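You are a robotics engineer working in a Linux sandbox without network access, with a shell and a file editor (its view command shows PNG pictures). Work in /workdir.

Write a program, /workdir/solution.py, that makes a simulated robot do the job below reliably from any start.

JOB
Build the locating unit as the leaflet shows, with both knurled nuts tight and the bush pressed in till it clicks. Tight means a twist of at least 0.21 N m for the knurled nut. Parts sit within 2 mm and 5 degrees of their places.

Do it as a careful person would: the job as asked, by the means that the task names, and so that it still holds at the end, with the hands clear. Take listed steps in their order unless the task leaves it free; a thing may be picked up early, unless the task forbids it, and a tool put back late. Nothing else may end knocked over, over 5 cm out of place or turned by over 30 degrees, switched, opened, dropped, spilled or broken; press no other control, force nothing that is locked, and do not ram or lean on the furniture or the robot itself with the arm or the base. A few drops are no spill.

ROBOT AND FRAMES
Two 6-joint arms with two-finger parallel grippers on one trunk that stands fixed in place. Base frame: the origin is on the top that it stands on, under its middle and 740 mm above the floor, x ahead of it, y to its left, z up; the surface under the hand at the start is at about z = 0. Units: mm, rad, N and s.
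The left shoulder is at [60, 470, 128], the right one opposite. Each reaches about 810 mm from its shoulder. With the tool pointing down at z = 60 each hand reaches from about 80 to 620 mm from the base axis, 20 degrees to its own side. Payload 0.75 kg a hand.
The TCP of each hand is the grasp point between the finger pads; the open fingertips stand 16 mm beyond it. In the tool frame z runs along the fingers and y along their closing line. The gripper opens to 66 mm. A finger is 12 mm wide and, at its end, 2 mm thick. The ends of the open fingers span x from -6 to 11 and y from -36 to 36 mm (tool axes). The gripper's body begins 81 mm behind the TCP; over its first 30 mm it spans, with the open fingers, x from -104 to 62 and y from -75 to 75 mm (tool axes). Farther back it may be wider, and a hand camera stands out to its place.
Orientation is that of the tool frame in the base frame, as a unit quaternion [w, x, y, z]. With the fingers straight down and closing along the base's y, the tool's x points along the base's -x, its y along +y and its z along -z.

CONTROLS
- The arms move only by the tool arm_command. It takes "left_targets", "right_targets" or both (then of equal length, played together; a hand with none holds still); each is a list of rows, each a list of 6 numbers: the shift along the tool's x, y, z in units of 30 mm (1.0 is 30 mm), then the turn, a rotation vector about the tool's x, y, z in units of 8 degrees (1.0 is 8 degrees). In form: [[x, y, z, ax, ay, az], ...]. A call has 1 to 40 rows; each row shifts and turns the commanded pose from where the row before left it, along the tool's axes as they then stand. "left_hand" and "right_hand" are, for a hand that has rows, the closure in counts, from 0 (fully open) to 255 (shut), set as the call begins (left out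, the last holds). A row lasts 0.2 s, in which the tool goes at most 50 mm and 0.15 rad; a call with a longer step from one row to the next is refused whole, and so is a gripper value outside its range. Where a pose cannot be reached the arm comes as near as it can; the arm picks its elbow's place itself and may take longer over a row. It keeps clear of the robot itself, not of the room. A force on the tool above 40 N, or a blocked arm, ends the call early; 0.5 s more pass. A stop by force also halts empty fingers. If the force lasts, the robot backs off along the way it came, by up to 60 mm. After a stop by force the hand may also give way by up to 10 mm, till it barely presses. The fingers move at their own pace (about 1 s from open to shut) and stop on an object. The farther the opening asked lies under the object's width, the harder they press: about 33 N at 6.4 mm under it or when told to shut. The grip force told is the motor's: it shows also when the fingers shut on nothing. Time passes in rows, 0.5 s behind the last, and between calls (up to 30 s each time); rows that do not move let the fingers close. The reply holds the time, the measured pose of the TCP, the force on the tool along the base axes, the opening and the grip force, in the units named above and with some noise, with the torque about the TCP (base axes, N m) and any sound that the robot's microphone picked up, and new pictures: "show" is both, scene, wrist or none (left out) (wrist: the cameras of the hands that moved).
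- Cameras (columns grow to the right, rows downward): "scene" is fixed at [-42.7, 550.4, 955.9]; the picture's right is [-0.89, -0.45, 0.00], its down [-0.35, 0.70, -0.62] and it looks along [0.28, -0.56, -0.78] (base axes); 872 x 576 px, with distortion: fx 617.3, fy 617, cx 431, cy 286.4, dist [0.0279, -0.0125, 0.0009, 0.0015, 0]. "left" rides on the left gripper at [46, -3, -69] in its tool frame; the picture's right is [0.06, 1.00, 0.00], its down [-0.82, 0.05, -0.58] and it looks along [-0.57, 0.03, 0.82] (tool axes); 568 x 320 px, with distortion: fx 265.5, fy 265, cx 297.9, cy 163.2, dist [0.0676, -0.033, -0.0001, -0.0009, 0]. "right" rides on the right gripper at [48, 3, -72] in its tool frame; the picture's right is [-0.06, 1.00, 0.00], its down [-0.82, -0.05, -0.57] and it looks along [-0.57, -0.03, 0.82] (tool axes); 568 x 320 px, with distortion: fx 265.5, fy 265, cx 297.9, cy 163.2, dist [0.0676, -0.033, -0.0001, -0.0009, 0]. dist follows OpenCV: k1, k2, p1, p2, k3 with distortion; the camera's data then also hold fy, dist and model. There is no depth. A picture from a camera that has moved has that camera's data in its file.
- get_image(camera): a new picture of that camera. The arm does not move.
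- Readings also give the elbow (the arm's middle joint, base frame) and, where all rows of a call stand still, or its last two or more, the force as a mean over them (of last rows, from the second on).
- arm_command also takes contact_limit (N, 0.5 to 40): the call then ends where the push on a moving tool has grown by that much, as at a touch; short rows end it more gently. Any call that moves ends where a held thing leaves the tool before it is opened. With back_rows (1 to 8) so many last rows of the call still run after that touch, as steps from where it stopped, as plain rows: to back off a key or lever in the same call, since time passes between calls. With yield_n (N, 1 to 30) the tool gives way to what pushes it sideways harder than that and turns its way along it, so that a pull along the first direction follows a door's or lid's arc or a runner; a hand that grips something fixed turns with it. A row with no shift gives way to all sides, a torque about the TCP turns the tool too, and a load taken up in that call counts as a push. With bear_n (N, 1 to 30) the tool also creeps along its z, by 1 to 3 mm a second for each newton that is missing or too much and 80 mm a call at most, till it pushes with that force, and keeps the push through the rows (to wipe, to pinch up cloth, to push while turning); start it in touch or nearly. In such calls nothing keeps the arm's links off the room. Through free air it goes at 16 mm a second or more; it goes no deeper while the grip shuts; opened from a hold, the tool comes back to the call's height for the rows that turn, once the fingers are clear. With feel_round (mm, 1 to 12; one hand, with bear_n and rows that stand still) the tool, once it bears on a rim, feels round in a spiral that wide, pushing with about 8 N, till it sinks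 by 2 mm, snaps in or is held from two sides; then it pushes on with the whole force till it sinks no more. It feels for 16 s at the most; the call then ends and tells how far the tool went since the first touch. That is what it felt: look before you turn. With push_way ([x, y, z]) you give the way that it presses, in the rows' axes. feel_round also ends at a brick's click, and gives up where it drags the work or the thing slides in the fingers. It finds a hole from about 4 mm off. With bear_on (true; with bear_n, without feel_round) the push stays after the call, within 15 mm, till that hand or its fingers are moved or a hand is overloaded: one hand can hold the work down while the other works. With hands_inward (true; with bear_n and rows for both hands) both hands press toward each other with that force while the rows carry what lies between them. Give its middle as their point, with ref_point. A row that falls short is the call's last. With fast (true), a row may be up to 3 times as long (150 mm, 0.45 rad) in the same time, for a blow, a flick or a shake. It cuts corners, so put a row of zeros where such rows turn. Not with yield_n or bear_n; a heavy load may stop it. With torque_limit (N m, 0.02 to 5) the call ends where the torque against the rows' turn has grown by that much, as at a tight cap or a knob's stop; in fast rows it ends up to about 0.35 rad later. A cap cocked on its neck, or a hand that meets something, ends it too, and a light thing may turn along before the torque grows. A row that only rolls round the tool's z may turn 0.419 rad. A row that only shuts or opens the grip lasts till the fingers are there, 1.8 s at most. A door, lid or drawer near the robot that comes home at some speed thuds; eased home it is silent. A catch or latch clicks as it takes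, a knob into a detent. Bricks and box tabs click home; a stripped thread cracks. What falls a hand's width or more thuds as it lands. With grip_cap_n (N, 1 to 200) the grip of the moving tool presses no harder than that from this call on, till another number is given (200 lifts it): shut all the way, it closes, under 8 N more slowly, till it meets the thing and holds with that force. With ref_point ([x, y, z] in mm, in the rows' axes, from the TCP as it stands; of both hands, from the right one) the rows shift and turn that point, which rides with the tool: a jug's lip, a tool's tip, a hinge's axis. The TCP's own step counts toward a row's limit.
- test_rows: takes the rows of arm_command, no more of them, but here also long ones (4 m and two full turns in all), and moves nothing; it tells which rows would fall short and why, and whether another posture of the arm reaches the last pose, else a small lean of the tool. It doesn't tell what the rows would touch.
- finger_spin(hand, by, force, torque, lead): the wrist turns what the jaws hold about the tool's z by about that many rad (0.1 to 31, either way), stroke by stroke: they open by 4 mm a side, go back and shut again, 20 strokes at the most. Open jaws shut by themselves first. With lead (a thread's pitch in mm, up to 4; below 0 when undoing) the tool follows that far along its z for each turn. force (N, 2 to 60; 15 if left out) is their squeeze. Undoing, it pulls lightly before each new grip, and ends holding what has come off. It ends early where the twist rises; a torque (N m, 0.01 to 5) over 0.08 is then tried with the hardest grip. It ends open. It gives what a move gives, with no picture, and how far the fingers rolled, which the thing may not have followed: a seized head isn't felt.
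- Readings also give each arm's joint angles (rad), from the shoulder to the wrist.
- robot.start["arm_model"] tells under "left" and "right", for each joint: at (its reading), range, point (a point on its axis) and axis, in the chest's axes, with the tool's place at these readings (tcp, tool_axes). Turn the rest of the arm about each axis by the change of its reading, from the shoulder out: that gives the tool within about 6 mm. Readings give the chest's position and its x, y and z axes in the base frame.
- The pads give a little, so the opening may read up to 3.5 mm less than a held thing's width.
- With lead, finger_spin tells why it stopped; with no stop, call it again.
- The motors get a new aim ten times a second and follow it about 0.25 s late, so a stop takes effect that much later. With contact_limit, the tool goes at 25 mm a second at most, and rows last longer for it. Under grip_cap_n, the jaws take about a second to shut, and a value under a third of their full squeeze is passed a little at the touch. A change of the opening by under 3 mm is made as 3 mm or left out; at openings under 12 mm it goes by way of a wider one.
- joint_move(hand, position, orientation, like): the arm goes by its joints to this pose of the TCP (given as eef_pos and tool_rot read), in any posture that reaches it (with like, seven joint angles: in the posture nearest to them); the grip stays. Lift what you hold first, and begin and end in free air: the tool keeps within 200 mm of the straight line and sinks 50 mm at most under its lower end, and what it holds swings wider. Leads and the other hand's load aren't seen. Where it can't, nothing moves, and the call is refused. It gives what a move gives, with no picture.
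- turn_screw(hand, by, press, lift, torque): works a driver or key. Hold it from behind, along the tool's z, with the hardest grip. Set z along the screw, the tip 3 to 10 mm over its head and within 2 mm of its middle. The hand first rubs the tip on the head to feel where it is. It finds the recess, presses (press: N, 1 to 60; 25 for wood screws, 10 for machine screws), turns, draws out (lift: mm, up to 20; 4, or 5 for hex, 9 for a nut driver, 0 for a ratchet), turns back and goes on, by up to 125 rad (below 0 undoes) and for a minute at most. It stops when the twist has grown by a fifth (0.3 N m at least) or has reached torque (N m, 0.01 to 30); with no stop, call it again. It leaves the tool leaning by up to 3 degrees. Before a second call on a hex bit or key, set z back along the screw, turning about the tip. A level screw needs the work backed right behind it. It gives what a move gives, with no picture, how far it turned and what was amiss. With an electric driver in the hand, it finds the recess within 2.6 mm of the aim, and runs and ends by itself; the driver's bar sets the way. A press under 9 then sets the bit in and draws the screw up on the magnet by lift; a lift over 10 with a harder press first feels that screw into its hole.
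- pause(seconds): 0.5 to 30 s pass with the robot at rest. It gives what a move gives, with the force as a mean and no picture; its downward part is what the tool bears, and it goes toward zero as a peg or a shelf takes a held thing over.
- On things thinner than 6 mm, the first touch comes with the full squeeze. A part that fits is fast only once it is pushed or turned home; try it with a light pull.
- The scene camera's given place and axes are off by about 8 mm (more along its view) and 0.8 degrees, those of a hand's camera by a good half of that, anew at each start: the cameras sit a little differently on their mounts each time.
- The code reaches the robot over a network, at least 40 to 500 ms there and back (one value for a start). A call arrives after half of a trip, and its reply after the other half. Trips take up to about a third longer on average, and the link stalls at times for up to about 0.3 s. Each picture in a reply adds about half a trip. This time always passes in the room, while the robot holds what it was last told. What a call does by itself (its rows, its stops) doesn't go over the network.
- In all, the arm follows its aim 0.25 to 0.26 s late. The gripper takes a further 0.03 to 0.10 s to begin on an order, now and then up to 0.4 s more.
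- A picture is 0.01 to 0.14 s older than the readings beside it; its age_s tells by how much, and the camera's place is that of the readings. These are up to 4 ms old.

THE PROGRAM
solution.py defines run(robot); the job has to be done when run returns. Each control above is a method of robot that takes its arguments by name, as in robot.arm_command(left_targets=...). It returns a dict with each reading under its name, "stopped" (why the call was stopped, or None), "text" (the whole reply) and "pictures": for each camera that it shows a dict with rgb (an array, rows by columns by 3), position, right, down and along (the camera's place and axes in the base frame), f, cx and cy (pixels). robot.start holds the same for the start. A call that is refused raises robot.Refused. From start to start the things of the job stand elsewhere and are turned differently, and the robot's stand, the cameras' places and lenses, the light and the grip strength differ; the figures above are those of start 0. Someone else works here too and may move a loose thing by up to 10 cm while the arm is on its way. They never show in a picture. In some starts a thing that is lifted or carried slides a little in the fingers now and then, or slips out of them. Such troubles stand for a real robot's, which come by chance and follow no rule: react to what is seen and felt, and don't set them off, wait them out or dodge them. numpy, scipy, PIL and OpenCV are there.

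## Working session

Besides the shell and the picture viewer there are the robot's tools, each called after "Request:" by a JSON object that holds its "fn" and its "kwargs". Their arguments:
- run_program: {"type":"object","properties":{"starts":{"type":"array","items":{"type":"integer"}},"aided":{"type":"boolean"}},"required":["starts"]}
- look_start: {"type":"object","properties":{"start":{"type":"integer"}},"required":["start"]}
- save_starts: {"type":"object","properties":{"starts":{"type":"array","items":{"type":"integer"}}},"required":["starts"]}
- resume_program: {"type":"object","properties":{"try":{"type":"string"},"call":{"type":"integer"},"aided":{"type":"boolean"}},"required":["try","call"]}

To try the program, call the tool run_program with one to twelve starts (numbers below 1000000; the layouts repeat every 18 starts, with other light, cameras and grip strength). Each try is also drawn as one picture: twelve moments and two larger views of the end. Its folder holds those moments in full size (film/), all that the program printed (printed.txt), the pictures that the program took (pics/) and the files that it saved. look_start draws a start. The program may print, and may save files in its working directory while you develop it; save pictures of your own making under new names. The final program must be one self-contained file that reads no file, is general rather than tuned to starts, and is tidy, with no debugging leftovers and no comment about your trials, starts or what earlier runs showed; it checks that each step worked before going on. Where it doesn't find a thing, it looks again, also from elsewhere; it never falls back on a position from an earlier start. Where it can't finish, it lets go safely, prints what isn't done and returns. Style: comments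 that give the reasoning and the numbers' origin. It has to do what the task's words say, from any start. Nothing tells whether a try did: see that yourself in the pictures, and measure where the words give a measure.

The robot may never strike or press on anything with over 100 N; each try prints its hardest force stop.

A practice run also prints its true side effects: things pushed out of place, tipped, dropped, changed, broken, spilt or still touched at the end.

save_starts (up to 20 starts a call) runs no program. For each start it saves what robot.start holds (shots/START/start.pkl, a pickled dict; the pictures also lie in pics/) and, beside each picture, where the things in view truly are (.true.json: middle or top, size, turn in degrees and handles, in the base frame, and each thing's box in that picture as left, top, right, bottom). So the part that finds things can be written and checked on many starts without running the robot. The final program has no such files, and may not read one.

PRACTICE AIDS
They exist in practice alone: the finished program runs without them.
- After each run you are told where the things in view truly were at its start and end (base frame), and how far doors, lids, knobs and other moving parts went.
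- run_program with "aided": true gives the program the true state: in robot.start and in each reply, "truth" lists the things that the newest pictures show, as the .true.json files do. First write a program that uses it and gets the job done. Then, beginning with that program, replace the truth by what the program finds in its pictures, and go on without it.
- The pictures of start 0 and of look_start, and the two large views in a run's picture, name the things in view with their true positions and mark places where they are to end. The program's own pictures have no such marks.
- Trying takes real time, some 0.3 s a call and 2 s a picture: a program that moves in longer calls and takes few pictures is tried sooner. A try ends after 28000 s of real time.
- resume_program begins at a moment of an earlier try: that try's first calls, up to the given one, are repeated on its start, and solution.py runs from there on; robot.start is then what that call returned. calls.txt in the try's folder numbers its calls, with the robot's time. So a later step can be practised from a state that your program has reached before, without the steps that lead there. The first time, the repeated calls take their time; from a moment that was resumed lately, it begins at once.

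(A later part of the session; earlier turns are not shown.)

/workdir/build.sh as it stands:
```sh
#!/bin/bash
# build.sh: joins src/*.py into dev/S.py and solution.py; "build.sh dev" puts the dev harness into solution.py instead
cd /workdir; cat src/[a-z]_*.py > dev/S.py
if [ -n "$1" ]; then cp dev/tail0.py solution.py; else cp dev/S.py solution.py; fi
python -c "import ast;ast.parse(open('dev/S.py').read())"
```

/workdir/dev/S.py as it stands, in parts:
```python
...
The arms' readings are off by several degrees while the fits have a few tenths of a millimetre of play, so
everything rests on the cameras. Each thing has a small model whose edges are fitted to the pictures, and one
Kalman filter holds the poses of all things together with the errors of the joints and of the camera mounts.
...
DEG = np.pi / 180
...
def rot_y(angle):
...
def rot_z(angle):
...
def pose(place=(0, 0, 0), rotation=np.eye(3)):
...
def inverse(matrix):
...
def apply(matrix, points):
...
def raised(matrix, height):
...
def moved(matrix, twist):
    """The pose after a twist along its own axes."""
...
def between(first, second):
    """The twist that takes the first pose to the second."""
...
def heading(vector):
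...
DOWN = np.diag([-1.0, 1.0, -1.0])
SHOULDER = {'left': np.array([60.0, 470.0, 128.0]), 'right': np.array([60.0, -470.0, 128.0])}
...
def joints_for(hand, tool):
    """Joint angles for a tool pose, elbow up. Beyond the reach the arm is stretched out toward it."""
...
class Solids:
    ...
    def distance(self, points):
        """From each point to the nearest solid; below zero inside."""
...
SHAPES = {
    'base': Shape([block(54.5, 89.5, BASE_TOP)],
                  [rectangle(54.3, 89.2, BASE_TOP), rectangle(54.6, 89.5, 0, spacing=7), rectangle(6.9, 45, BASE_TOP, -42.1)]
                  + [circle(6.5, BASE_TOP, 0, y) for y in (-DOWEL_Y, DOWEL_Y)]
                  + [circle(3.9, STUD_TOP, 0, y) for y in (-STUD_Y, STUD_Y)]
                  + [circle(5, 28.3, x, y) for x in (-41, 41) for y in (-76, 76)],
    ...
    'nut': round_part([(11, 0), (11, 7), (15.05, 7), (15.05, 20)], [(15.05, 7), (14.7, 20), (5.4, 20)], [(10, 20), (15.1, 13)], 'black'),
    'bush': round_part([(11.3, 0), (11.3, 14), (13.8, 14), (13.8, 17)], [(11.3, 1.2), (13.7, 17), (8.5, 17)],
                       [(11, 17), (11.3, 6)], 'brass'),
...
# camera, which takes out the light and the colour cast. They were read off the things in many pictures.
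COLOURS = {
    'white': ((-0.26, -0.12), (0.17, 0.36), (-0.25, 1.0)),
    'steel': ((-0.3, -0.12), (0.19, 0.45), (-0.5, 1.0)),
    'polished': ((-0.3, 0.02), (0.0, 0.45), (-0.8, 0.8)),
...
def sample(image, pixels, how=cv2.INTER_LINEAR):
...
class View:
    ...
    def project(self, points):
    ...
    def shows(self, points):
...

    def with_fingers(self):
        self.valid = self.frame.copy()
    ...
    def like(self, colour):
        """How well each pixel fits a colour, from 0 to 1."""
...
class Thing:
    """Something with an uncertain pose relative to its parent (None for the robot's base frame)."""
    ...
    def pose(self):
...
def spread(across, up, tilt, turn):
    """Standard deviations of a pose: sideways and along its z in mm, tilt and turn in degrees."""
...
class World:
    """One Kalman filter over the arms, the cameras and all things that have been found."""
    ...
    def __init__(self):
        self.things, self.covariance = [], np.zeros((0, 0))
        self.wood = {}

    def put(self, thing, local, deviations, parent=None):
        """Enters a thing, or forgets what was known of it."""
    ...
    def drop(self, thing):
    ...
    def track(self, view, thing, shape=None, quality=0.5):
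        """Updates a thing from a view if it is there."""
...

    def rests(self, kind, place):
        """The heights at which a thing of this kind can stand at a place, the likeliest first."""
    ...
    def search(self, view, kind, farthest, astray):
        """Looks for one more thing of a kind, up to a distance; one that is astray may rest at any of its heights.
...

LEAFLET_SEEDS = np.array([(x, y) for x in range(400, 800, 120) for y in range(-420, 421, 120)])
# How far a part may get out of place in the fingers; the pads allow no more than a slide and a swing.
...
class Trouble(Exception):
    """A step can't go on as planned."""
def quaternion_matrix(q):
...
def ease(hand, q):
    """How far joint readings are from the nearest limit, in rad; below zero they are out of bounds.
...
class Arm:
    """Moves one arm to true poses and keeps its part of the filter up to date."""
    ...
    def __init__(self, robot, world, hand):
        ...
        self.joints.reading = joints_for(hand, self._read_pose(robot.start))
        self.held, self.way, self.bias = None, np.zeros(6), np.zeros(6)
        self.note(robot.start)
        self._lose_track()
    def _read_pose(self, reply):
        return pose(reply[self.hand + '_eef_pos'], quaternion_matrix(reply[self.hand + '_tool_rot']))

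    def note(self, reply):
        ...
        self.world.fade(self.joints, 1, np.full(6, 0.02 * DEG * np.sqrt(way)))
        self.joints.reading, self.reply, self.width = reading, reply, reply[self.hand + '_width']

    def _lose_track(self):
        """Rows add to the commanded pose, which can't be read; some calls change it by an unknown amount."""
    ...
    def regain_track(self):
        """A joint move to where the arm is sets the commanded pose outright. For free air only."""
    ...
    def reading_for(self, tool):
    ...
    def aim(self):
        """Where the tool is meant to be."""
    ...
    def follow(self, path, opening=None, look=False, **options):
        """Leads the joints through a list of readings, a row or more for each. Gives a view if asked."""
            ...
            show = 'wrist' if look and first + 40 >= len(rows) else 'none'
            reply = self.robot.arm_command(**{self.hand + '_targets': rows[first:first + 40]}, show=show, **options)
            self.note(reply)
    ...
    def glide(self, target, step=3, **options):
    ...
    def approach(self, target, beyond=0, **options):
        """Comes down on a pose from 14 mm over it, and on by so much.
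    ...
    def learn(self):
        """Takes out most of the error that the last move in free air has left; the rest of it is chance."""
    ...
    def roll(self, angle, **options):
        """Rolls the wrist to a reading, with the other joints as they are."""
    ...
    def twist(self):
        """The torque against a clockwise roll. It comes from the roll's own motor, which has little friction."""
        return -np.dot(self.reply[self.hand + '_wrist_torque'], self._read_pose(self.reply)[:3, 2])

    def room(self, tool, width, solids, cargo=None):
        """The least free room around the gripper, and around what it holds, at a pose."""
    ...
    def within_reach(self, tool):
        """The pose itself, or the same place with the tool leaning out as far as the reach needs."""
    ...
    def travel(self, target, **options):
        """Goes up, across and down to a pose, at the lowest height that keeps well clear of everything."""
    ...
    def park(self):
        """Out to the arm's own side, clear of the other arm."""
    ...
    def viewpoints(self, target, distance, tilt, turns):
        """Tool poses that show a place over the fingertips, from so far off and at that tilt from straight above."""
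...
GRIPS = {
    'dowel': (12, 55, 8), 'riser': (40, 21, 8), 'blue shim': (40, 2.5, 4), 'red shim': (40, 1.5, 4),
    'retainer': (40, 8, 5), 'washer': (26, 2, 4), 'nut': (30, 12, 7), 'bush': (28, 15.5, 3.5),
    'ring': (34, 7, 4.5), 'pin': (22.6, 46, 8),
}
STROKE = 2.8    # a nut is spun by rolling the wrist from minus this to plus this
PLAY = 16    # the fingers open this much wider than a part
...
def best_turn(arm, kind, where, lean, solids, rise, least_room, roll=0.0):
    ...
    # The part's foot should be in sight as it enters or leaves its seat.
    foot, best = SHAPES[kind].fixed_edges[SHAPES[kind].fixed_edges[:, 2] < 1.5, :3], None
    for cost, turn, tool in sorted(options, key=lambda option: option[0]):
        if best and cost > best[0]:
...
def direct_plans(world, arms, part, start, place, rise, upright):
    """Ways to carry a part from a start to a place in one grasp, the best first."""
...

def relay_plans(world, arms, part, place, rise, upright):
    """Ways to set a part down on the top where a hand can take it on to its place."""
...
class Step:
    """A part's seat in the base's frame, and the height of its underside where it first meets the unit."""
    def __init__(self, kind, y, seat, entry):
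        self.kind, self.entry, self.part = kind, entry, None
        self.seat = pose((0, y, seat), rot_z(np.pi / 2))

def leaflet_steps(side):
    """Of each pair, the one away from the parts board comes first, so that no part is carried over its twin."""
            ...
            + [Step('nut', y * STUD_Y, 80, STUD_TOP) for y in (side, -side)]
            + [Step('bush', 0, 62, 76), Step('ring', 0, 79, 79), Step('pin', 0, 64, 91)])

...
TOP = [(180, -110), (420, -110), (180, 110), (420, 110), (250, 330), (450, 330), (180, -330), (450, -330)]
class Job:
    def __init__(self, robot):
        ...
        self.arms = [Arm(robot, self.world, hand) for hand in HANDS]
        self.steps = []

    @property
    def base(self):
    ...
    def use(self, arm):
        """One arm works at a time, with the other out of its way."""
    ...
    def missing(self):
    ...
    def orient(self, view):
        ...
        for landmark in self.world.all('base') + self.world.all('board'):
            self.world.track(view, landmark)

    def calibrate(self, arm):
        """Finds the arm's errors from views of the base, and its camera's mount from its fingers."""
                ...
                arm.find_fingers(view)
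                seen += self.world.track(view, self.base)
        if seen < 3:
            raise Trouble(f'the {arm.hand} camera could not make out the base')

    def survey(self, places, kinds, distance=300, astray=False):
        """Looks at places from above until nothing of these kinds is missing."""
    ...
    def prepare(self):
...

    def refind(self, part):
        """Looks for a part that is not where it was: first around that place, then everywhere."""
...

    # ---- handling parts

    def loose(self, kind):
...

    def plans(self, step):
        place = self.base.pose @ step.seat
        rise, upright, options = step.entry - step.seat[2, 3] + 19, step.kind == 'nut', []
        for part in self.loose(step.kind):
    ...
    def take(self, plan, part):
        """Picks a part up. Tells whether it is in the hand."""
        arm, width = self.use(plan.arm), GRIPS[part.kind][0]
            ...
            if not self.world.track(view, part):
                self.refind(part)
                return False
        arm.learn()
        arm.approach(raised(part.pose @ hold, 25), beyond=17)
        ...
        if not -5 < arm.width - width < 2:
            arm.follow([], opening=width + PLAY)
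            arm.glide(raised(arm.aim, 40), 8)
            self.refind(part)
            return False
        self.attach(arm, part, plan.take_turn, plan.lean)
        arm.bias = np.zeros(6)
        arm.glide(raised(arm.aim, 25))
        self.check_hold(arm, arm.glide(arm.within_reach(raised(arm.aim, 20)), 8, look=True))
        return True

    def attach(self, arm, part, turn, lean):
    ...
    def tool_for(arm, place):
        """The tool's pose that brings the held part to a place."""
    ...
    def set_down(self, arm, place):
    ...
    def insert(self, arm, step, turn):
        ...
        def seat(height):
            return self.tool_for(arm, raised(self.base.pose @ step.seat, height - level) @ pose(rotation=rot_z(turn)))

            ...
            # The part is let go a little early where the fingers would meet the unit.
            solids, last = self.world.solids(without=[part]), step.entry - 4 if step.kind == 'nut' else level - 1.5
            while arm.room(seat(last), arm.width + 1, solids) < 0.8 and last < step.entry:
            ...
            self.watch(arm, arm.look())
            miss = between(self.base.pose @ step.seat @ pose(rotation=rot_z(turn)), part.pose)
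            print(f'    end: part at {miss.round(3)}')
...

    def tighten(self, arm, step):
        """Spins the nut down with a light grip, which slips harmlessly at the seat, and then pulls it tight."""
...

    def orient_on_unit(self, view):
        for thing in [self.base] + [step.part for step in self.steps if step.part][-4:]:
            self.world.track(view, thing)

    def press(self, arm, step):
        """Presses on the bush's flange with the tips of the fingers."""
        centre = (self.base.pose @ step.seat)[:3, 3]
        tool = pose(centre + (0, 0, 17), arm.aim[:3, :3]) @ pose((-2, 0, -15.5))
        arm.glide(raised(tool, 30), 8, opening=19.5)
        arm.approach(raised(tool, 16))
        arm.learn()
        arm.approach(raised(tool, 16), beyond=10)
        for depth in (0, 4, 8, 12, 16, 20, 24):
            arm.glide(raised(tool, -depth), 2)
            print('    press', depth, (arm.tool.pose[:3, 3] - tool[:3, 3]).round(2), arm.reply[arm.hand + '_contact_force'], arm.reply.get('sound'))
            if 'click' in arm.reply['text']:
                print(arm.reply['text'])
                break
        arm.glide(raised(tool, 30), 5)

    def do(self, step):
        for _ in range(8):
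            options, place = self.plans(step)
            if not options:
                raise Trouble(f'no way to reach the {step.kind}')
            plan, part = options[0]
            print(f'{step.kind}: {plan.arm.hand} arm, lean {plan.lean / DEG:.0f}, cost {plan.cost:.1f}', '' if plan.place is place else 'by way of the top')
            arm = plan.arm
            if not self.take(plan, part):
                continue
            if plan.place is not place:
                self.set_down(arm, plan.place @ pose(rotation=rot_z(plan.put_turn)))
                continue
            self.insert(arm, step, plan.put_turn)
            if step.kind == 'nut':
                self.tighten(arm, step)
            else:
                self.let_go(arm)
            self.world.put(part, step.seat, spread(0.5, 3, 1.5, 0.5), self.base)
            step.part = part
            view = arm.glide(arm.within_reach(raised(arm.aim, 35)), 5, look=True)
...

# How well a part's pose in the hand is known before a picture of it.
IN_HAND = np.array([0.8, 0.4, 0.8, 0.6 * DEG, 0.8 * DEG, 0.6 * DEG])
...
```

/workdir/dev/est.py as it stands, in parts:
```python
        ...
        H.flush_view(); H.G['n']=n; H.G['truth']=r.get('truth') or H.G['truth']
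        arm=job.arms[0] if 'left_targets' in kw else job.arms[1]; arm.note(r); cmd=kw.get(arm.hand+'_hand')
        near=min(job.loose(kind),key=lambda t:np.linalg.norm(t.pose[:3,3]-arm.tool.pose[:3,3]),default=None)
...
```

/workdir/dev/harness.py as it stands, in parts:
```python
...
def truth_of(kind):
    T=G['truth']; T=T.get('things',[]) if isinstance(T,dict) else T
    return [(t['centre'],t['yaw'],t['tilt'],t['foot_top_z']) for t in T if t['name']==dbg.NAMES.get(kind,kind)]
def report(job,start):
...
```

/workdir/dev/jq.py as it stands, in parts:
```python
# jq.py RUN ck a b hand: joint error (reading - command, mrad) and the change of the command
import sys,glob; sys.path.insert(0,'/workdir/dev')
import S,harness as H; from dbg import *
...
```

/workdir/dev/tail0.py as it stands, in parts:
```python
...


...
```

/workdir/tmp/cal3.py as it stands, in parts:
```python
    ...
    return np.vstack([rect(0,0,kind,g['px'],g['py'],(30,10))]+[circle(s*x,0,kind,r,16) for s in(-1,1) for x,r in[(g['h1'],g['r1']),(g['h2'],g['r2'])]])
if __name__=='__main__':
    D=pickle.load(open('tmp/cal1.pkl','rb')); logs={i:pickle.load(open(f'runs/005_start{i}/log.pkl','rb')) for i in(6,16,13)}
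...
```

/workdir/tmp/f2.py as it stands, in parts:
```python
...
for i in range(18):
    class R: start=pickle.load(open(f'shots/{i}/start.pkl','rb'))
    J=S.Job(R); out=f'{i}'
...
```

```bash
cd /workdir
python - <<'E'
import sys; sys.path.insert(0,'dev'); from ed import *
sub('b',"[(11.3, 0), (11.3, 14), (13.8, 14), (13.8, 17)]","[(11.3, 0), (11.3, 13.5), (13.8, 13.5), (13.8, 17)]")
sub('c',"COLOURS = {\n","COLOURS = {\n    'wood': ((-0.05, 0.07), (-0.1, 0.06), (-0.6, 0.4)),\n")
sub('d',"        self.wood = {}\n","        self.wood, self.bare = {}, np.zeros(GRID.shape[:2], bool)\n")
sub('d',"    def rests(self, kind, place):",'''    def note_bare_top(self, view):
        """Marks where the wood shows: there is clutter on the top that has no model."""
        points = apply(inverse(view.camera.pose), GRID)
        self.bare |= view.shows(points) & (points[..., 2] < 500) & (sample(view.like('wood'), view.project(points)) > 0.5)

    def rests(self, kind, place):''')
sub('d',"LEAFLET_SEEDS = np","GRID = np.stack(np.meshgrid(np.arange(-90, 760, 5.0), np.arange(-640, 641, 5.0), 0.0, indexing='ij'), -1)[:, :, 0]\nLEAFLET_SEEDS = np")
sub('e',"        self.held, self.way, self.bias = None, np.zeros(6), np.zeros(6)\n","        self.held, self.way, self.bias, self.heard = None, np.zeros(6), np.zeros(6), ''\n")
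sub('e',"reply[self.hand + '_width']\n","reply[self.hand + '_width']\n        self.heard += str(reply.get('heard') or '')\n")
sub('f',"'nut': (30, 12, 7)","'nut': (30, 13, 9.5)")
sub('f',"    foot, best = SHAPES[kind].fixed_edges[SHAPES[kind].fixed_edges[:, 2] < 1.5, :3], None\n","    rims = SHAPES[kind].fixed_edges[:, :3]\n    foot, best = rims[rims[:, 2] < rims[:, 2].min() + 1], None\n")
cut('f',"def relay_plans",None,'''def free_spots(world, part, near):
    """Places on the bare top with room for a part and the fingers around it, the nearest and roomiest first."""
    spots = GRID[::5, ::5].reshape(-1, 3)
    bare = 5 * cv2.distanceTransform(cv2.medianBlur(world.bare.astype(np.uint8), 3), cv2.DIST_L2, 3)[::5, ::5].ravel()
    free = np.minimum(world.solids(without=[part]).distance(spots + (0, 0, 5)), bare + 8) - part.shape.radius
    order = np.argsort(np.linalg.norm(spots - near, axis=1) - 2 * np.minimum(free, 60))
    return spots[order][free[order] > 28]


def relay_plans(world, arms, part, place, rise, upright):
    """Ways to set a part down on the top where a hand can take it on to its place."""
    plans = []
    for spot in free_spots(world, part, place[:3, 3])[:40]:
        there = pose(spot, place[:3, :3])
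        onward = direct_plans(world, arms, part, there, place, rise, upright)
        first = onward and direct_plans(world, arms, part, part.pose, there, 30, False)
        if first:
            first[0].cost += onward[0].cost
            plans.append(first[0])
            if len(plans) == 5:
                break
    return sorted(plans, key=lambda plan: plan.cost)


''')
sub('g',"Step('bush', 0, 62, 76), Step('ring', 0, 79, 79), Step('pin', 0, 64, 91)","Step('bush', 0, 63, 76), Step('ring', 0, 80, 80), Step('pin', 0, 65, 92)")
sub('g',"        self.kind, self.entry, self.part = kind, entry, None\n","        self.kind, self.entry, self.part, self.done = kind, entry, None, False\n")
sub('g',"""            self.world.track(view, landmark)
""","""            self.world.track(view, landmark)
        self.world.note_bare_top(view)
""")
sub('g',"                seen += self.world.track(view, self.base)\n","                seen += self.world.track(view, self.base)\n                self.world.note_bare_top(view)\n")
sub('g',"""    def plans(self, step):
        place = self.base.pose @ step.seat
""","""    def seat(self, step):
        \"\"\"Where a part belongs. The last three line up with the retainer, which has some play on the dowels.\"\"\"
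        retainers = [each.part for each in self.steps if each.done and each.kind == 'retainer']
        shift = retainers[0].local[:2, 3] if step.kind in ('bush', 'ring', 'pin') else (0, 0)
        return self.base.pose @ pose((*shift, 0)) @ step.seat

    def plans(self, step):
        place = self.seat(step)
""")
sub('g',"raised(self.base.pose @ step.seat, height - level)","raised(self.seat(step), height - level)")
sub('g',"between(self.base.pose @ step.seat @ pose(rotation=rot_z(turn)), part.pose)","between(self.seat(step) @ pose(rotation=rot_z(turn)), part.pose)")
sub('g',"step.entry - 4 if step.kind == 'nut' else level - 1.5","step.entry - 3.5 if step.kind == 'nut' else level - 1.5")
cut('g',"    def tighten(","# How well a part's pose",'''    def orient_on_unit(self, view):
        for thing in [self.base] + [step.part for step in self.steps if step.done][-4:]:
            self.world.track(view, thing)

    def best_tool(self, step, hold, roll):
        """An arm and its pose for work on a seated part, given the tool's pose on it."""
        solids, options = self.world.solids(without=[step.part]), []
        for arm, lean, turn in itertools.product(self.arms, np.arange(0, 31, 3) * DEG, np.arange(0, 360, 10) * DEG):
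            out = heading(self.seat(step)[:2, 3] - SHOULDER[arm.hand][:2])
            tool = pose(self.seat(step)[:3, 3], rot_z(out) @ rot_y(-lean) @ rot_z(turn)) @ hold
            readings = [arm.reading_for(raised(tool, up)) for up in (0, 16)]
            margin = min(ease(arm.hand, q) for q in readings)
            if margin > 0:
                away = np.linalg.norm(arm.aim[:3, 3] - tool[:3, 3]) > 150
                options.append((lean / (3 * DEG) + abs(readings[0][5] - roll) + 2 * away + 4 * max(0, 0.25 - margin), arm, tool))
        for _, arm, tool in sorted(options, key=lambda option: option[0]):
            if arm.room(raised(tool, 3), 42 if step.kind == 'nut' else 19, solids) > 2:
                return self.use(arm), tool
        raise Trouble(f'no hand reaches the {step.kind} on the unit')

    @staticmethod
    def come_over(arm, tool, opening):
        """Brings the open hand down on a pose, from wherever it is."""
        if np.linalg.norm(arm.aim[:2, 3] - tool[:2, 3]) > 6 or abs(arm.reading_for(tool) - arm.goal).max() > 0.4:
            arm.travel(arm.within_reach(raised(tool, 35)), opening=opening)
        arm.approach(raised(tool, 5), opening=opening)
        arm.learn()

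    def spin(self, arm):
        """One stroke on a nut, with the full grip, as it works its way out of a light one. Tells whether it is tight."""
        try:
            arm.roll(STROKE, opening=0, torque_limit=0.15)
        except Trouble:
            pass
        print(f'    twist {arm.twist:.2f} q6 {arm.joints.reading[5]:.2f} w {arm.width}')
        if arm.twist < 0.1 and arm.on_track:
            return False
        twists = []
        for _ in range(16):
            if arm.goal[5] > 2.95 or abs(arm.width - 29) > 3:
                break
            arm.roll(arm.goal[5] + 0.03)
            twists.append(arm.twist)
            print(f'    twist {arm.twist:.2f} q6 {arm.joints.reading[5]:.3f} goal {arm.goal[5]:.3f} w {arm.width}')
        return max(twists, default=0) > 0.33

    def tighten(self, step, arm=None):
        """Screws a nut down; an arm that has just set it on the stud makes the first stroke as it holds it."""
        nut = step.part
        # With their tips 6 mm over the retainer the pads cover the knurl all the way down.
        hold = pose((0, 0, 18), DOWN)
        for stroke in range(16):
            if arm is None:
                arm, tool = self.best_tool(step, hold, -STROKE)
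                self.come_over(arm, tool, 42)
                arm.glide(tool)
            tight = self.spin(arm)
            arm.held = None
            if tight or not arm.on_track:
                self.withdraw(arm, 42)
                arm = None
                if tight:
                    return
                continue
            view = arm.roll(-STROKE, opening=42, look=True)
            self.orient_on_unit(view)
            # A stroke takes the nut down by 1.3 mm (the pitch is 1.5 mm).
            self.world.put(nut, raised(step.seat, max(nut.local[2, 3] - 1.3 - step.seat[2, 3], 0)), spread(0.4, 1.5, 0.7, 0.5), self.base)
            found = self.world.track(view, nut)
            miss = apply(inverse(arm.tool.pose), (self.seat(step) @ hold)[:3, 3])
            print(f'    stroke {stroke}: found {found} nut at {between(step.seat, nut.local).round(2)} tool miss {miss.round(1)}')
            if np.linalg.norm(miss[:2]) > 3 or abs(miss[2]) > 3.5:
                arm = None
        raise Trouble('the nut does not get tight')

    def press(self, step):
        """Presses on the bush's flange with the tips of the fingers until it snaps in."""
        arm, tool = self.best_tool(step, pose((0, 0, 17), DOWN) @ pose((-3, 0, -15.5)), 0)
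        arm.heard = ''
        self.come_over(arm, raised(tool, 6), 19.5)
        # The arm is soft: each 3 mm beyond the touch add some 4 N.
        for depth in range(0, 31, 3):
            arm.glide(raised(tool, -depth), 2)
            print('    press', depth, (arm.tool.pose[:3, 3] - tool[:3, 3]).round(2), arm.reply[arm.hand + '_contact_force'], arm.heard)
            if arm.heard or arm.reply[arm.hand + '_contact_force'][2] > 34:
                break
        arm.glide(raised(tool, 10), 5)
        if not any(sound in arm.heard for sound in ('snap', 'click')):
            raise Trouble('the bush has not clicked')
        self.withdraw(arm, None)

    @staticmethod
    def withdraw(arm, opening, **options):
        """Opens the hand and lifts it into free air."""
        if opening:
            arm.follow([], opening=opening)
        view = arm.glide(arm.within_reach(raised(arm.aim, 35)), 5, **options)
        arm.regain_track()
        return view

    def glances(self, place, distance):
        """Views of a place from several sides, taken as they are asked for."""
        for arm in sorted(self.arms, key=lambda arm: np.linalg.norm(arm.aim[:3, 3] - place)):
            for tool in itertools.islice(arm.viewpoints(place, distance, 35, (60, -60, 130, -130, 0)), 2):
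                yield self.use(arm).travel(tool, look=True)

    def check_seat(self, step, first_view):
        """Makes sure that a part has gone down to its seat. One that hangs higher up counts as loose again."""
        part, level = step.part, step.seat[2, 3]
        for count, view in enumerate(itertools.chain([first_view], self.glances(self.seat(step)[:3, 3], 170))):
            self.orient_on_unit(view)
            found = []
            for rise in np.arange(0, step.entry - level + 6, 6):
                self.world.put(part, raised(step.seat, rise), spread(0.6, 3, 2, 0.7), self.base)
                match = self.world.match(view, part)
                if match.convincing:
                    found.append((match.merit + 0.1 * (rise == 0), view.camera.pose @ match.pose))
            if found:
                where = max(found, key=lambda entry: entry[0])[1]
                miss = between(self.seat(step), where)
                print('    seated at', miss[:3].round(2), (miss[3:] / DEG).round(1))
                if miss[2] < 4 and np.linalg.norm(miss[3:5]) < 4 * DEG:
                    self.world.put(part, step.seat, spread(0.4, 1.5 if step.kind == 'bush' else 0.2, 1 if step.kind == 'dowel' else 0.3, 0.5), self.base)
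                    self.world.track(view, part)
                    return
                if count:
                    step.part = None
                    self.world.put(part, where, spread(1, 2, 2, 1))
                    raise Trouble(f'the {step.kind} has not gone down')
            else:
                print('    not seen on its seat')
        step.part = None
        self.world.drop(part)
        raise Trouble(f'the {step.kind} is not on its seat')

    def fit(self, step):
        """Fetches a part and puts it in. It may end early, with the part found anew or set down on the way."""
        if not self.loose(step.kind):
            self.refind(step.kind, self.last_seen)
        options, place = self.plans(step)
        if not options:
            raise Trouble(f'no way to reach the {step.kind}')
        plan, part = options[0]
        print(f'{step.kind}: {plan.arm.hand} arm, lean {plan.lean / DEG:.0f}, cost {plan.cost:.1f}', '' if plan.place is place else 'by way of the top')
        arm = plan.arm
        self.take(plan, part)
        if plan.place is not place:
            self.set_down(arm, plan.place @ pose(rotation=rot_z(plan.put_turn)))
            return
        self.insert(arm, step, plan.put_turn)
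        step.part = part
        self.world.put(part, raised(step.seat, 9 * (step.kind == 'nut')), spread(0.5, 1, 1, 0.5), self.base)
        if step.kind == 'nut':
            self.tighten(step, arm)
            step.done = True
        else:
            arm.held = None
            self.check_seat(step, self.withdraw(arm, GRIPS[step.kind][0] + PLAY - 4, look=True))

    def recover(self):
        """After trouble, brings each hand into free air with nothing in it."""
        for arm in self.arms:
            part = arm.held
            if part and (part.parent is not arm.tool or arm.width < GRIPS[part.kind][0] - 6):
                arm.held = None
                if part.parent is arm.tool:
                    self.lose(part)
            if arm.aim[2, 3] < 160 or not arm.on_track:
                self.withdraw(arm, None if arm.held else min(arm.width + 10, 66))
            if arm.held:
                self.put_aside(arm)

    def put_aside(self, arm):
        """Sets the held part down on a free spot."""
        part, solids = arm.held, self.world.solids(without=[arm.held])
        for spot in free_spots(self.world, part, arm.aim[:3, 3])[:60]:
            for turn in np.array([0, 30, -30, 60, -60, 100, -100, 140, -140]) * DEG:
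                place = pose(spot, rot_z(heading(part.pose[:3, 0]) + turn))
                tool = self.tool_for(arm, place)
                if (min(ease(arm.hand, arm.reading_for(raised(tool, up))) for up in (0, 45)) > 0.1
                        and arm.room(raised(tool, 5), arm.width + PLAY, solids) > 3):
                    return self.set_down(arm, place)
        raise Trouble(f'there is no room to set the {part.kind} down')

    def do(self, step):
        troubled = False
        for _ in range(10):
            try:
                if troubled:
                    self.recover()
                troubled = False
                if step.part is None:
                    self.fit(step)
                if step.part and not step.done:
                    if step.kind == 'nut':
                        self.tighten(step)
                    if step.kind == 'bush':
                        self.press(step)
                    step.done = True
                if step.done:
                    return
            except Trouble as trouble:
                print(f'{step.kind}: {trouble}')
                troubled = True
        raise Trouble(f'the {step.kind} could not be fitted')


''')
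cut('g',"    def refind(","    # ---- handling parts",'''    def lose(self, part):
        self.last_seen = part.pose[:2, 3]
        self.world.drop(part)

    def refind(self, kind, place):
        """Looks for a part that is not where it was: first around that place, then everywhere."""
        near = [place + shift for shift in ((0, 0), (-90, 0), (0, 90), (0, -90), (90, 0))]
        self.survey(near + TOP, [kind], 260, astray=True)
        if not self.loose(kind):
            raise Trouble(f'the {kind} was not found')

''')
sub('g',"        if not self.loose(step.kind):\n            self.refind(step.kind, self.last_seen)","        if step.kind in self.missing():\n            self.refind(step.kind, self.last_seen)")
sub('g',"        self.steps = []\n","        self.steps, self.last_seen = [], np.array([300.0, 0.0])\n")
sub('g','"""Picks a part up. Tells whether it is in the hand."""','"""Picks a part up, with two close looks at it on the way."""')
sub('g',"""                self.refind(part)
                return False
""","""                self.lose(part)
                raise Trouble('it is not where it was')
""")
sub('g',"""            arm.follow([], opening=width + PLAY)
            arm.glide(raised(arm.aim, 40), 8)
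            self.refind(part)
            return False
""","""            self.lose(part)
            arm.follow([], opening=min(max(arm.width, width) + PLAY, 66))
            raise Trouble('the fingers have not closed on it')
""")
sub('g',"look=True))\n        return True\n","look=True))\n")
sub('g',"        step.part = None\n        self.world.drop(part)\n","        step.part = None\n        self.lose(part)\n")
E
cat > dev/cfg.py <<'E'
import S, numpy as np, traceback
RESUME='/workdir/runs/011_start0/ck/188.pkl'   # path of a checkpoint
UPTO=11
def install(H):
    do=S.Job.do
    def _do(s,step):
        H.checkpoint(step.kind); do(s,step)
        t=min(H.truth_of(step.kind),key=lambda t:np.linalg.norm(np.array(t[0][:2])-step.part.pose[:2,3]),default=None)
        H.print('   TRUTH',step.kind,t,'seat',s.seat(step)[:3,3].round(1))
    S.Job.do=_do
def main(H,robot):
    if RESUME:
        job=H.restore(RESUME,robot); H.G['n']=int(RESUME.split('/')[-1][:-4])
        if not hasattr(job,'last_seen'):
            job.last_seen=np.zeros(2); job.world.bare=np.ones(S.GRID.shape[:2],bool)
            for a in job.arms: a.heard=''
            for s,n in zip(job.steps,S.leaflet_steps(1)):
                s.done=bool(s.part); s.entry=n.entry; s.seat[2,3]=n.seat[2,3]
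    else:
        job=S.Job(robot); job.prepare(); H.report(job,H.G['start'])
    for step in job.steps[:UPTO]:
        if not step.done: job.do(step)
    H.checkpoint('end')
E
./build.sh dev; python -m pyflakes dev/S.py
```

```text
python3.13: No module named pyflakes
```

```bash
cd /workdir && ls tmp/*.py; grep -l "direct_plans\|plans(" tmp/*.py | head; cat $(grep -l "plans(" tmp/*.py | tail -1)
```

```text
tmp/cal1.py
tmp/cal2.py
tmp/cal3.py
tmp/cal4.py
tmp/col.py
tmp/crops.py
tmp/d1.py
tmp/d2.py
tmp/f1.py
tmp/f2.py
tmp/h1.py
tmp/n1.py
tmp/n2.py
tmp/r1.py
tmp/r2.py
tmp/s1.py
tmp/s2.py
tmp/t.py
```

```bash
cd /workdir && export OMP_NUM_THREADS=1 OPENBLAS_NUM_THREADS=1; grep -h "found base\|found leaflet" runs/01[01]*/printed.txt; grep -n "layout\|base" tmp/s2.py | head -20; ls tmp/*.pkl tmp/*.json 2>/dev/null; python - <<'E'
import sys; sys.path.insert(0,'dev'); from dbg import *
for i in range(18):
    T=truths(i); print(i,{k:[(*t['centre'][:2],t['yaw']) for t in v] for k,v in T.items() if k in('leaflet','parts board','bullet nose pin','rest ring','riser block','pin retainer','shim rest')}, [k for k in T if 'base' in k])
E
```

```text
[6 10s]     found base [324. -49.  -0.] q 0.79 c 0.97 seen 0.97 d 439
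[14 61s]     found leaflet [644. -24.   0.] q 0.76 c 0.90 seen 0.57 d 545
[6 12s]     found leaflet [585. 159.  -0.] q 1.00 c 0.90 seen 0.55 d 645
[8 25s]     found base [289.  95.  -0.] q 0.93 c 1.00 seen 0.99 d 407
[6 10s]     found base [324. -49.  -0.] q 0.85 c 1.00 seen 0.81 d 389
[6 10s]     found leaflet [623.   8.   0.] q 1.00 c 0.96 seen 0.76 d 573
[6 12s]     found base [289.  87.  -0.] q 0.96 c 1.00 seen 0.54 d 465
[6 12s]     found leaflet [583. 157.   0.] q 0.98 c 0.89 seen 0.84 d 646
tmp/cal1.pkl
tmp/cal3.pkl
tmp/cams.pkl
tmp/rec13.pkl
tmp/rec16.pkl
tmp/rec4.pkl
tmp/rec6.pkl
0 {'bullet nose pin': [(317.0, -227.0, 113.0)], 'parts board': [(419.0, -319.0, -79.0)], 'pin retainer': [(317.0, 150.0, -163.0)], 'rest ring': [(205.0, -12.0, 122.0)], 'riser block': [(175.0, -102.0, 165.0)], 'shim rest': [(242.0, 313.0, -60.0)]} []
1 {'bullet nose pin': [(121.0, 33.0, -101.0)], 'leaflet': [(646.0, 146.0, -95.0)], 'parts board': [(369.0, -159.0, -88.0)], 'pin retainer': [(328.0, 305.0, 101.0)], 'rest ring': [(449.0, -369.0, 89.0)], 'riser block': [(91.0, 143.0, 129.0)]} []
2 {'bullet nose pin': [(456.0, 108.0, -69.0)], 'leaflet': [(599.0, 164.0, -95.0)], 'parts board': [(213.0, -196.0, -59.0)], 'pin retainer': [(146.0, 116.0, 77.0)], 'rest ring': [(409.0, -359.0, 103.0)], 'riser block': [(413.0, 294.0, -118.0)]} []
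3 {'bullet nose pin': [(28.0, -130.0, -156.0)], 'leaflet': [(609.0, -82.0, -94.0)], 'parts board': [(292.0, -325.0, -92.0)], 'pin retainer': [(244.0, 97.0, 4.0)], 'rest ring': [(171.0, -94.0, 86.0)], 'riser block': [(440.0, 56.0, 112.0)]} []
4 {'bullet nose pin': [(310.0, -58.0, -101.0)], 'leaflet': [(544.0, 97.0, -92.0)], 'parts board': [(224.0, -246.0, -81.0)], 'pin retainer': [(357.0, 266.0, -46.0)], 'rest ring': [(128.0, 25.0, 78.0)], 'riser block': [(125.0, 180.0, -95.0)]} []
5 {'bullet nose pin': [(205.0, -178.0, 104.0)], 'leaflet': [(573.0, 28.0, -90.0)], 'parts board': [(294.0, -217.0, -85.0)], 'pin retainer': [(191.0, 259.0, -164.0)], 'rest ring': [(149.0, 171.0, 74.0)], 'riser block': [(422.0, 148.0, -103.0)]} []
6 {'bullet nose pin': [(470.0, -102.0, -72.0)], 'leaflet': [(632.0, 3.0, -86.0)], 'parts board': [(358.0, -197.0, -87.0)], 'pin retainer': [(188.0, -77.0, 116.0)], 'rest ring': [(171.0, -212.0, -179.0)], 'riser block': [(414.0, 297.0, 159.0)]} []
7 {'bullet nose pin': [(405.0, -117.0, 10.0)], 'parts board': [(449.0, -296.0, -91.0)], 'pin retainer': [(448.0, 136.0, -116.0)], 'rest ring': [(120.0, 10.0, 57.0)], 'riser block': [(225.0, 150.0, 11.0)], 'shim rest': [(272.0, 280.0, -97.0)]} []
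8 {'bullet nose pin': [(496.0, -288.0, -62.0)], 'parts board': [(365.0, -369.0, -98.0)], 'pin retainer': [(222.0, 119.0, -165.0)], 'rest ring': [(220.0, -120.0, -2.0)], 'riser block': [(182.0, -8.0, -15.0)], 'shim rest': [(263.0, 314.0, -113.0)]} []
9 {'bullet nose pin': [(9.0, -85.0, -129.0)], 'leaflet': [(485.0, 57.0, -86.0)], 'parts board': [(229.0, -167.0, -86.0)], 'pin retainer': [(234.0, 309.0, 128.0)], 'rest ring': [(362.0, -294.0, -65.0)], 'riser block': [(51.0, 216.0, 48.0)]} []
10 {'bullet nose pin': [(413.0, -307.0, -23.0)], 'leaflet': [(553.0, -46.0, -93.0)], 'parts board': [(193.0, -213.0, -99.0)], 'pin retainer': [(282.0, 242.0, -34.0)], 'rest ring': [(-3.0, 117.0, 91.0)], 'riser block': [(130.0, 194.0, 124.0)]} []
11 {'bullet nose pin': [(162.0, -271.0, -118.0)], 'leaflet': [(591.0, 37.0, -88.0)], 'parts board': [(347.0, -265.0, -93.0)], 'pin retainer': [(139.0, 59.0, 136.0)], 'rest ring': [(418.0, 105.0, -122.0)], 'riser block': [(265.0, 217.0, -26.0)]} []
12 {'bullet nose pin': [(507.0, -243.0, 125.0)], 'leaflet': [(602.0, 79.0, -96.0)], 'parts board': [(300.0, -246.0, -70.0)], 'pin retainer': [(105.0, 252.0, 36.0)], 'rest ring': [(431.0, -23.0, -112.0)], 'riser block': [(151.0, 67.0, 171.0)]} []
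13 {'bullet nose pin': [(171.0, -232.0, -140.0)], 'parts board': [(385.0, -328.0, -90.0)], 'pin retainer': [(418.0, 113.0, 113.0)], 'rest ring': [(548.0, -342.0, 135.0)], 'riser block': [(254.0, -111.0, -71.0)], 'shim rest': [(239.0, 300.0, -84.0)]} []
14 {'bullet nose pin': [(175.0, -72.0, -133.0)], 'leaflet': [(533.0, 68.0, -91.0)], 'parts board': [(331.0, -239.0, -94.0)], 'pin retainer': [(377.0, 27.0, 73.0)], 'rest ring': [(125.0, -186.0, -59.0)], 'riser block': [(303.0, 258.0, -172.0)]} []
15 {'bullet nose pin': [(166.0, -9.0, -4.0)], 'leaflet': [(538.0, 154.0, -88.0)], 'parts board': [(333.0, -222.0, -100.0)], 'pin retainer': [(234.0, 250.0, -77.0)], 'rest ring': [(622.0, -138.0, 96.0)], 'riser block': [(219.0, 96.0, -165.0)]} []
16 {'bullet nose pin': [(248.0, -10.0, 156.0)], 'leaflet': [(571.0, 62.0, -96.0)], 'parts board': [(261.0, -183.0, -98.0)], 'pin retainer': [(392.0, 148.0, -74.0)], 'rest ring': [(220.0, -408.0, 168.0)], 'riser block': [(176.0, 230.0, -149.0)]} []
17 {'bullet nose pin': [(165.0, -96.0, -43.0)], 'leaflet': [(646.0, 33.0, -93.0)], 'parts board': [(420.0, -243.0, -89.0)], 'pin retainer': [(468.0, 87.0, -52.0)], 'rest ring': [(197.0, -47.0, 1.0)], 'riser block': [(329.0, 252.0, 108.0)]} []
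```

```bash
cd /workdir && export OMP_NUM_THREADS=1 OPENBLAS_NUM_THREADS=1; grep -l "188" tmp/*.py dev/*.py; cat > tmp/b1.py <<'E'
import sys; sys.path.insert(0,'/workdir/dev')
import S; from dbg import *
out={}
for i in range(18):
    st=pickle.load(open(f'shots/{i}/start.pkl','rb')); p=st['pictures']['scene']; W=S.World()
    cam=W.put(S.Thing(),campose(S,p),S.spread(8,12,.8,.8)); v=W.view(p,cam); o={}
    for k in('base','leaflet'):
        m=W.search(v,k,2000,False)
        if m: P=cam.pose@m[0].pose; o[k]=(*P[:2,3].round(),round(np.degrees(S.heading(P[:3,0]))))
    print(i,{k:[int(x) for x in v] for k,v in o.items()})
E
python tmp/b1.py
```

```text
dev/cfg.py
0 {'base': [339, -55, 0], 'leaflet': [646, -32, 0]}
1 {'base': [357, 94, 0]}
2 {'base': [293, 126, 0], 'leaflet': [590, 175, -5]}
3 {'leaflet': [585, -77, -4]}
4 {'base': [255, 37, 0], 'leaflet': [541, 82, -3]}
5 {'base': [286, 110, 0]}
6 {'base': [322, 61, 0], 'leaflet': [594, 13, 4]}
7 {'leaflet': [612, -27, -1]}
8 {}
9 {'base': [185, 111, -1]}
10 {'base': [240, 35, 0], 'leaflet': [535, -63, -4]}
11 {'base': [289, 39, -1]}
12 {'base': [327, 29, 0], 'leaflet': [571, 56, -6]}
13 {'base': [331, -55, 0], 'leaflet': [611, -48, -2]}
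14 {'base': [254, 63, 0]}
15 {'base': [338, 44, 0]}
16 {'base': [296, 92, 0], 'leaflet': [564, 63, -5]}
17 {'base': [343, 66, 0], 'leaflet': [633, 55, -3]}
```

```bash
cd /workdir && export OMP_NUM_THREADS=1 OPENBLAS_NUM_THREADS=1; cat > dev/mock.py <<'E'
"""dry run of the job logic with a perfect arm and stubbed vision: mock.py [-v] layouts..."""
import sys,time,types,traceback; sys.path.insert(0,'/workdir/dev')
import S; from dbg import *
from scipy.spatial.transform import Rotation as Rot
BASE={0:(339,-50),1:(357,94),2:(293,126),3:(300,-60),4:(255,37),5:(286,110),6:(322,61),7:(320,-20),8:(350,-50),9:(185,111),10:(240,35),11:(289,39),12:(327,29),13:(331,-55),14:(254,63),15:(338,44),16:(296,92),17:(343,66)}
V='-v' in sys.argv
class Robot:
    Refused=type('Refused',(Exception,),{})
    def __init__(s,i):
        s.start=pickle.load(open(f'/workdir/shots/{i}/start.pkl','rb')); s.r={k:v for k,v in s.start.items() if k not in('pictures',)}; s.t=0; s.strokes=0; s.low=1e9; s.calls=0
        s.C={h:S.pose(s.r[h+'_eef_pos'],S.quaternion_matrix(s.r[h+'_tool_rot'])) for h in S.HANDS}
    def reply(s,h):
        C=s.C[h]; s.calls+=1; s.r[h+'_eef_pos']=list(C[:3,3]); s.r[h+'_tool_rot']=list(np.roll(Rot.from_matrix(C[:3,:3]).as_quat(),1))
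        return dict(s.r,stopped=None,text='',pictures={},time_s=s.t)
    def joint_move(s,hand,position,orientation,like): s.t+=1; return s.reply(hand)
    def arm_command(s,**k):
        h='left' if 'left_targets' in k else 'right'; arm=s.job.arms[h=='right']; W=s.job.world; heard=None
        if h+'_hand' in k:
            s.r[h+'_width']=66.4*(1-k[h+'_hand']/255)
            if k[h+'_hand']==255:
                near=min((t for t in W.things if t.kind in S.GRIPS),key=lambda t:np.linalg.norm(S.apply(t.pose,(0,0,S.GRIPS[t.kind][1]))-S.apply(s.C[h],(0,0,10))))
                s.r[h+'_width']=S.GRIPS[near.kind][0]-.8
        for row in k[h+'_targets']:
            assert np.linalg.norm(row[:3])*30<50 and (np.linalg.norm(row[3:])*8*S.DEG<.15 or np.abs(row[:5]).max()<1e-4),row
            s.C[h]=S.moved(s.C[h],np.array(row)*np.repeat([30,8*S.DEG],3)); s.t+=.2
            q=S.joints_for(h,s.C[h]); e=S.ease(h,q)
            if e<-.03: s.bad.add((s.kind,h,'ease %.2f'%e,tuple(q.round(1).tolist())))
        s.t+=.8; tw=0
        if 'torque_limit' in k: s.strokes+=1
        if s.strokes>=7:
            tw=.5
            if k.get(h+'_hand',255)<255: s.strokes=0
        s.r[h+'_wrist_torque']=list(-tw*s.C[h][:3,2]); r=s.reply(h)
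        if s.kind=='bush' and abs(s.r[h+'_width']-19.5)<1 and s.C[h][2,3]<80: r['heard']='snap'
        return r
def dry(i):
    R=Robot(i); R.bad=set(); job=R.job=S.Job(R); W=job.world; T=truths(i); R.kind='prepare'; W.bare[(S.GRID[...,0]>0)&(S.GRID[...,0]<600)]=True
    def put(k,x,y,z,yaw): return W.put(S.Thing(k),S.pose((x,y,z),S.rot_z(yaw*S.DEG)),S.spread(1,1,.1,.1))
    put('base',*BASE[i],0,0); t=T.get('leaflet',[dict(centre=(650,-25),yaw=-90)])[0]; put('leaflet',t['centre'][0]-18,t['centre'][1],0,t['yaw']+90)
    for k in S.WANTED:
        if k not in('base','leaflet'):
            for t in T.get(NAMES.get(k,k),[]):
                th=put(k,*t['centre'][:2],t['foot_top_z'][0],t['yaw'])
                if 'shim' in k: W.put(S.Thing('rails'),S.raised(th.pose,-20),np.zeros(6))
    miss=job.missing()
    for k in miss:
        while k in job.missing(): put(k,250,330+60*len(W.things)%120,20 if 'shim' in k else 0,90)
    job.prepare(); out=[]
    for step in job.steps:
        R.kind=step.kind; t0=time.process_time(); lines.clear()
        try: job.do(step)
        except S.Trouble as e: out.append(f'FAILED {e} {lines[-1:]}'); step.done=True; step.part=step.part or job.loose(step.kind)[0]; continue
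        out.append(step.kind[:3]+':'+'>'.join(l.split(': ')[1][0].upper()+l.split('lean ')[1].split(',')[0]+'/'+l.split('cost ')[1][:3] if 'lean' in l else '!'+l for l in lines if not l.startswith(' '))+('(%.0fs)'%(time.process_time()-t0))*(time.process_time()-t0>6))
    R.kind='end'
    for a in job.arms: a.park()
    print(i,'%.0fs %d calls'%(R.t,R.calls),miss or '',' '.join(out),list(R.bad)[:3])
lines=[]
def pr(*a):
    lines.append(' '.join(map(str,a)))
    if V: print(*a)
S.print=pr
S.Arm._friction=lambda s,q:(np.zeros(6),np.zeros(6))
S.Arm._view=lambda s,r:types.SimpleNamespace(camera=s.camera,**{'with_fingers':lambda:None})
S.Arm.find_fingers=lambda s,v:None
S.World.track=lambda s,*a,**k:True
S.World.track_held=lambda s,*a,**k:True
S.World.note_bare_top=lambda s,v:None
S.World.match=lambda s,v,t,shape=None:types.SimpleNamespace(convincing=True,merit=1,quality=1,rims=1,seen=1,colour=1,pose=S.inverse(v.camera.pose)@t.pose)
if __name__=='__main__':
    for i in [int(a) for a in sys.argv[1:] if a!='-v'] or range(18):
        try: dry(i)
        except Exception: print(i,traceback.format_exc())
E
time python dev/mock.py 0
```

```text
0 737s 283 calls  dow:R0/0.0 dow:R0/0.2 ris:R0/1.0 blu:L-10/1.7 red:L-10/1.7 ret:L-10/1.7 was:R0/1.6 was:R0/1.6 nut:R0/0.4 nut:R0/0.4 bus:R0/1.3 rin:R0/0.8 pin:R0/0.0 []
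real	0m4.825s
user	0m4.727s
sys	0m0.048s
```

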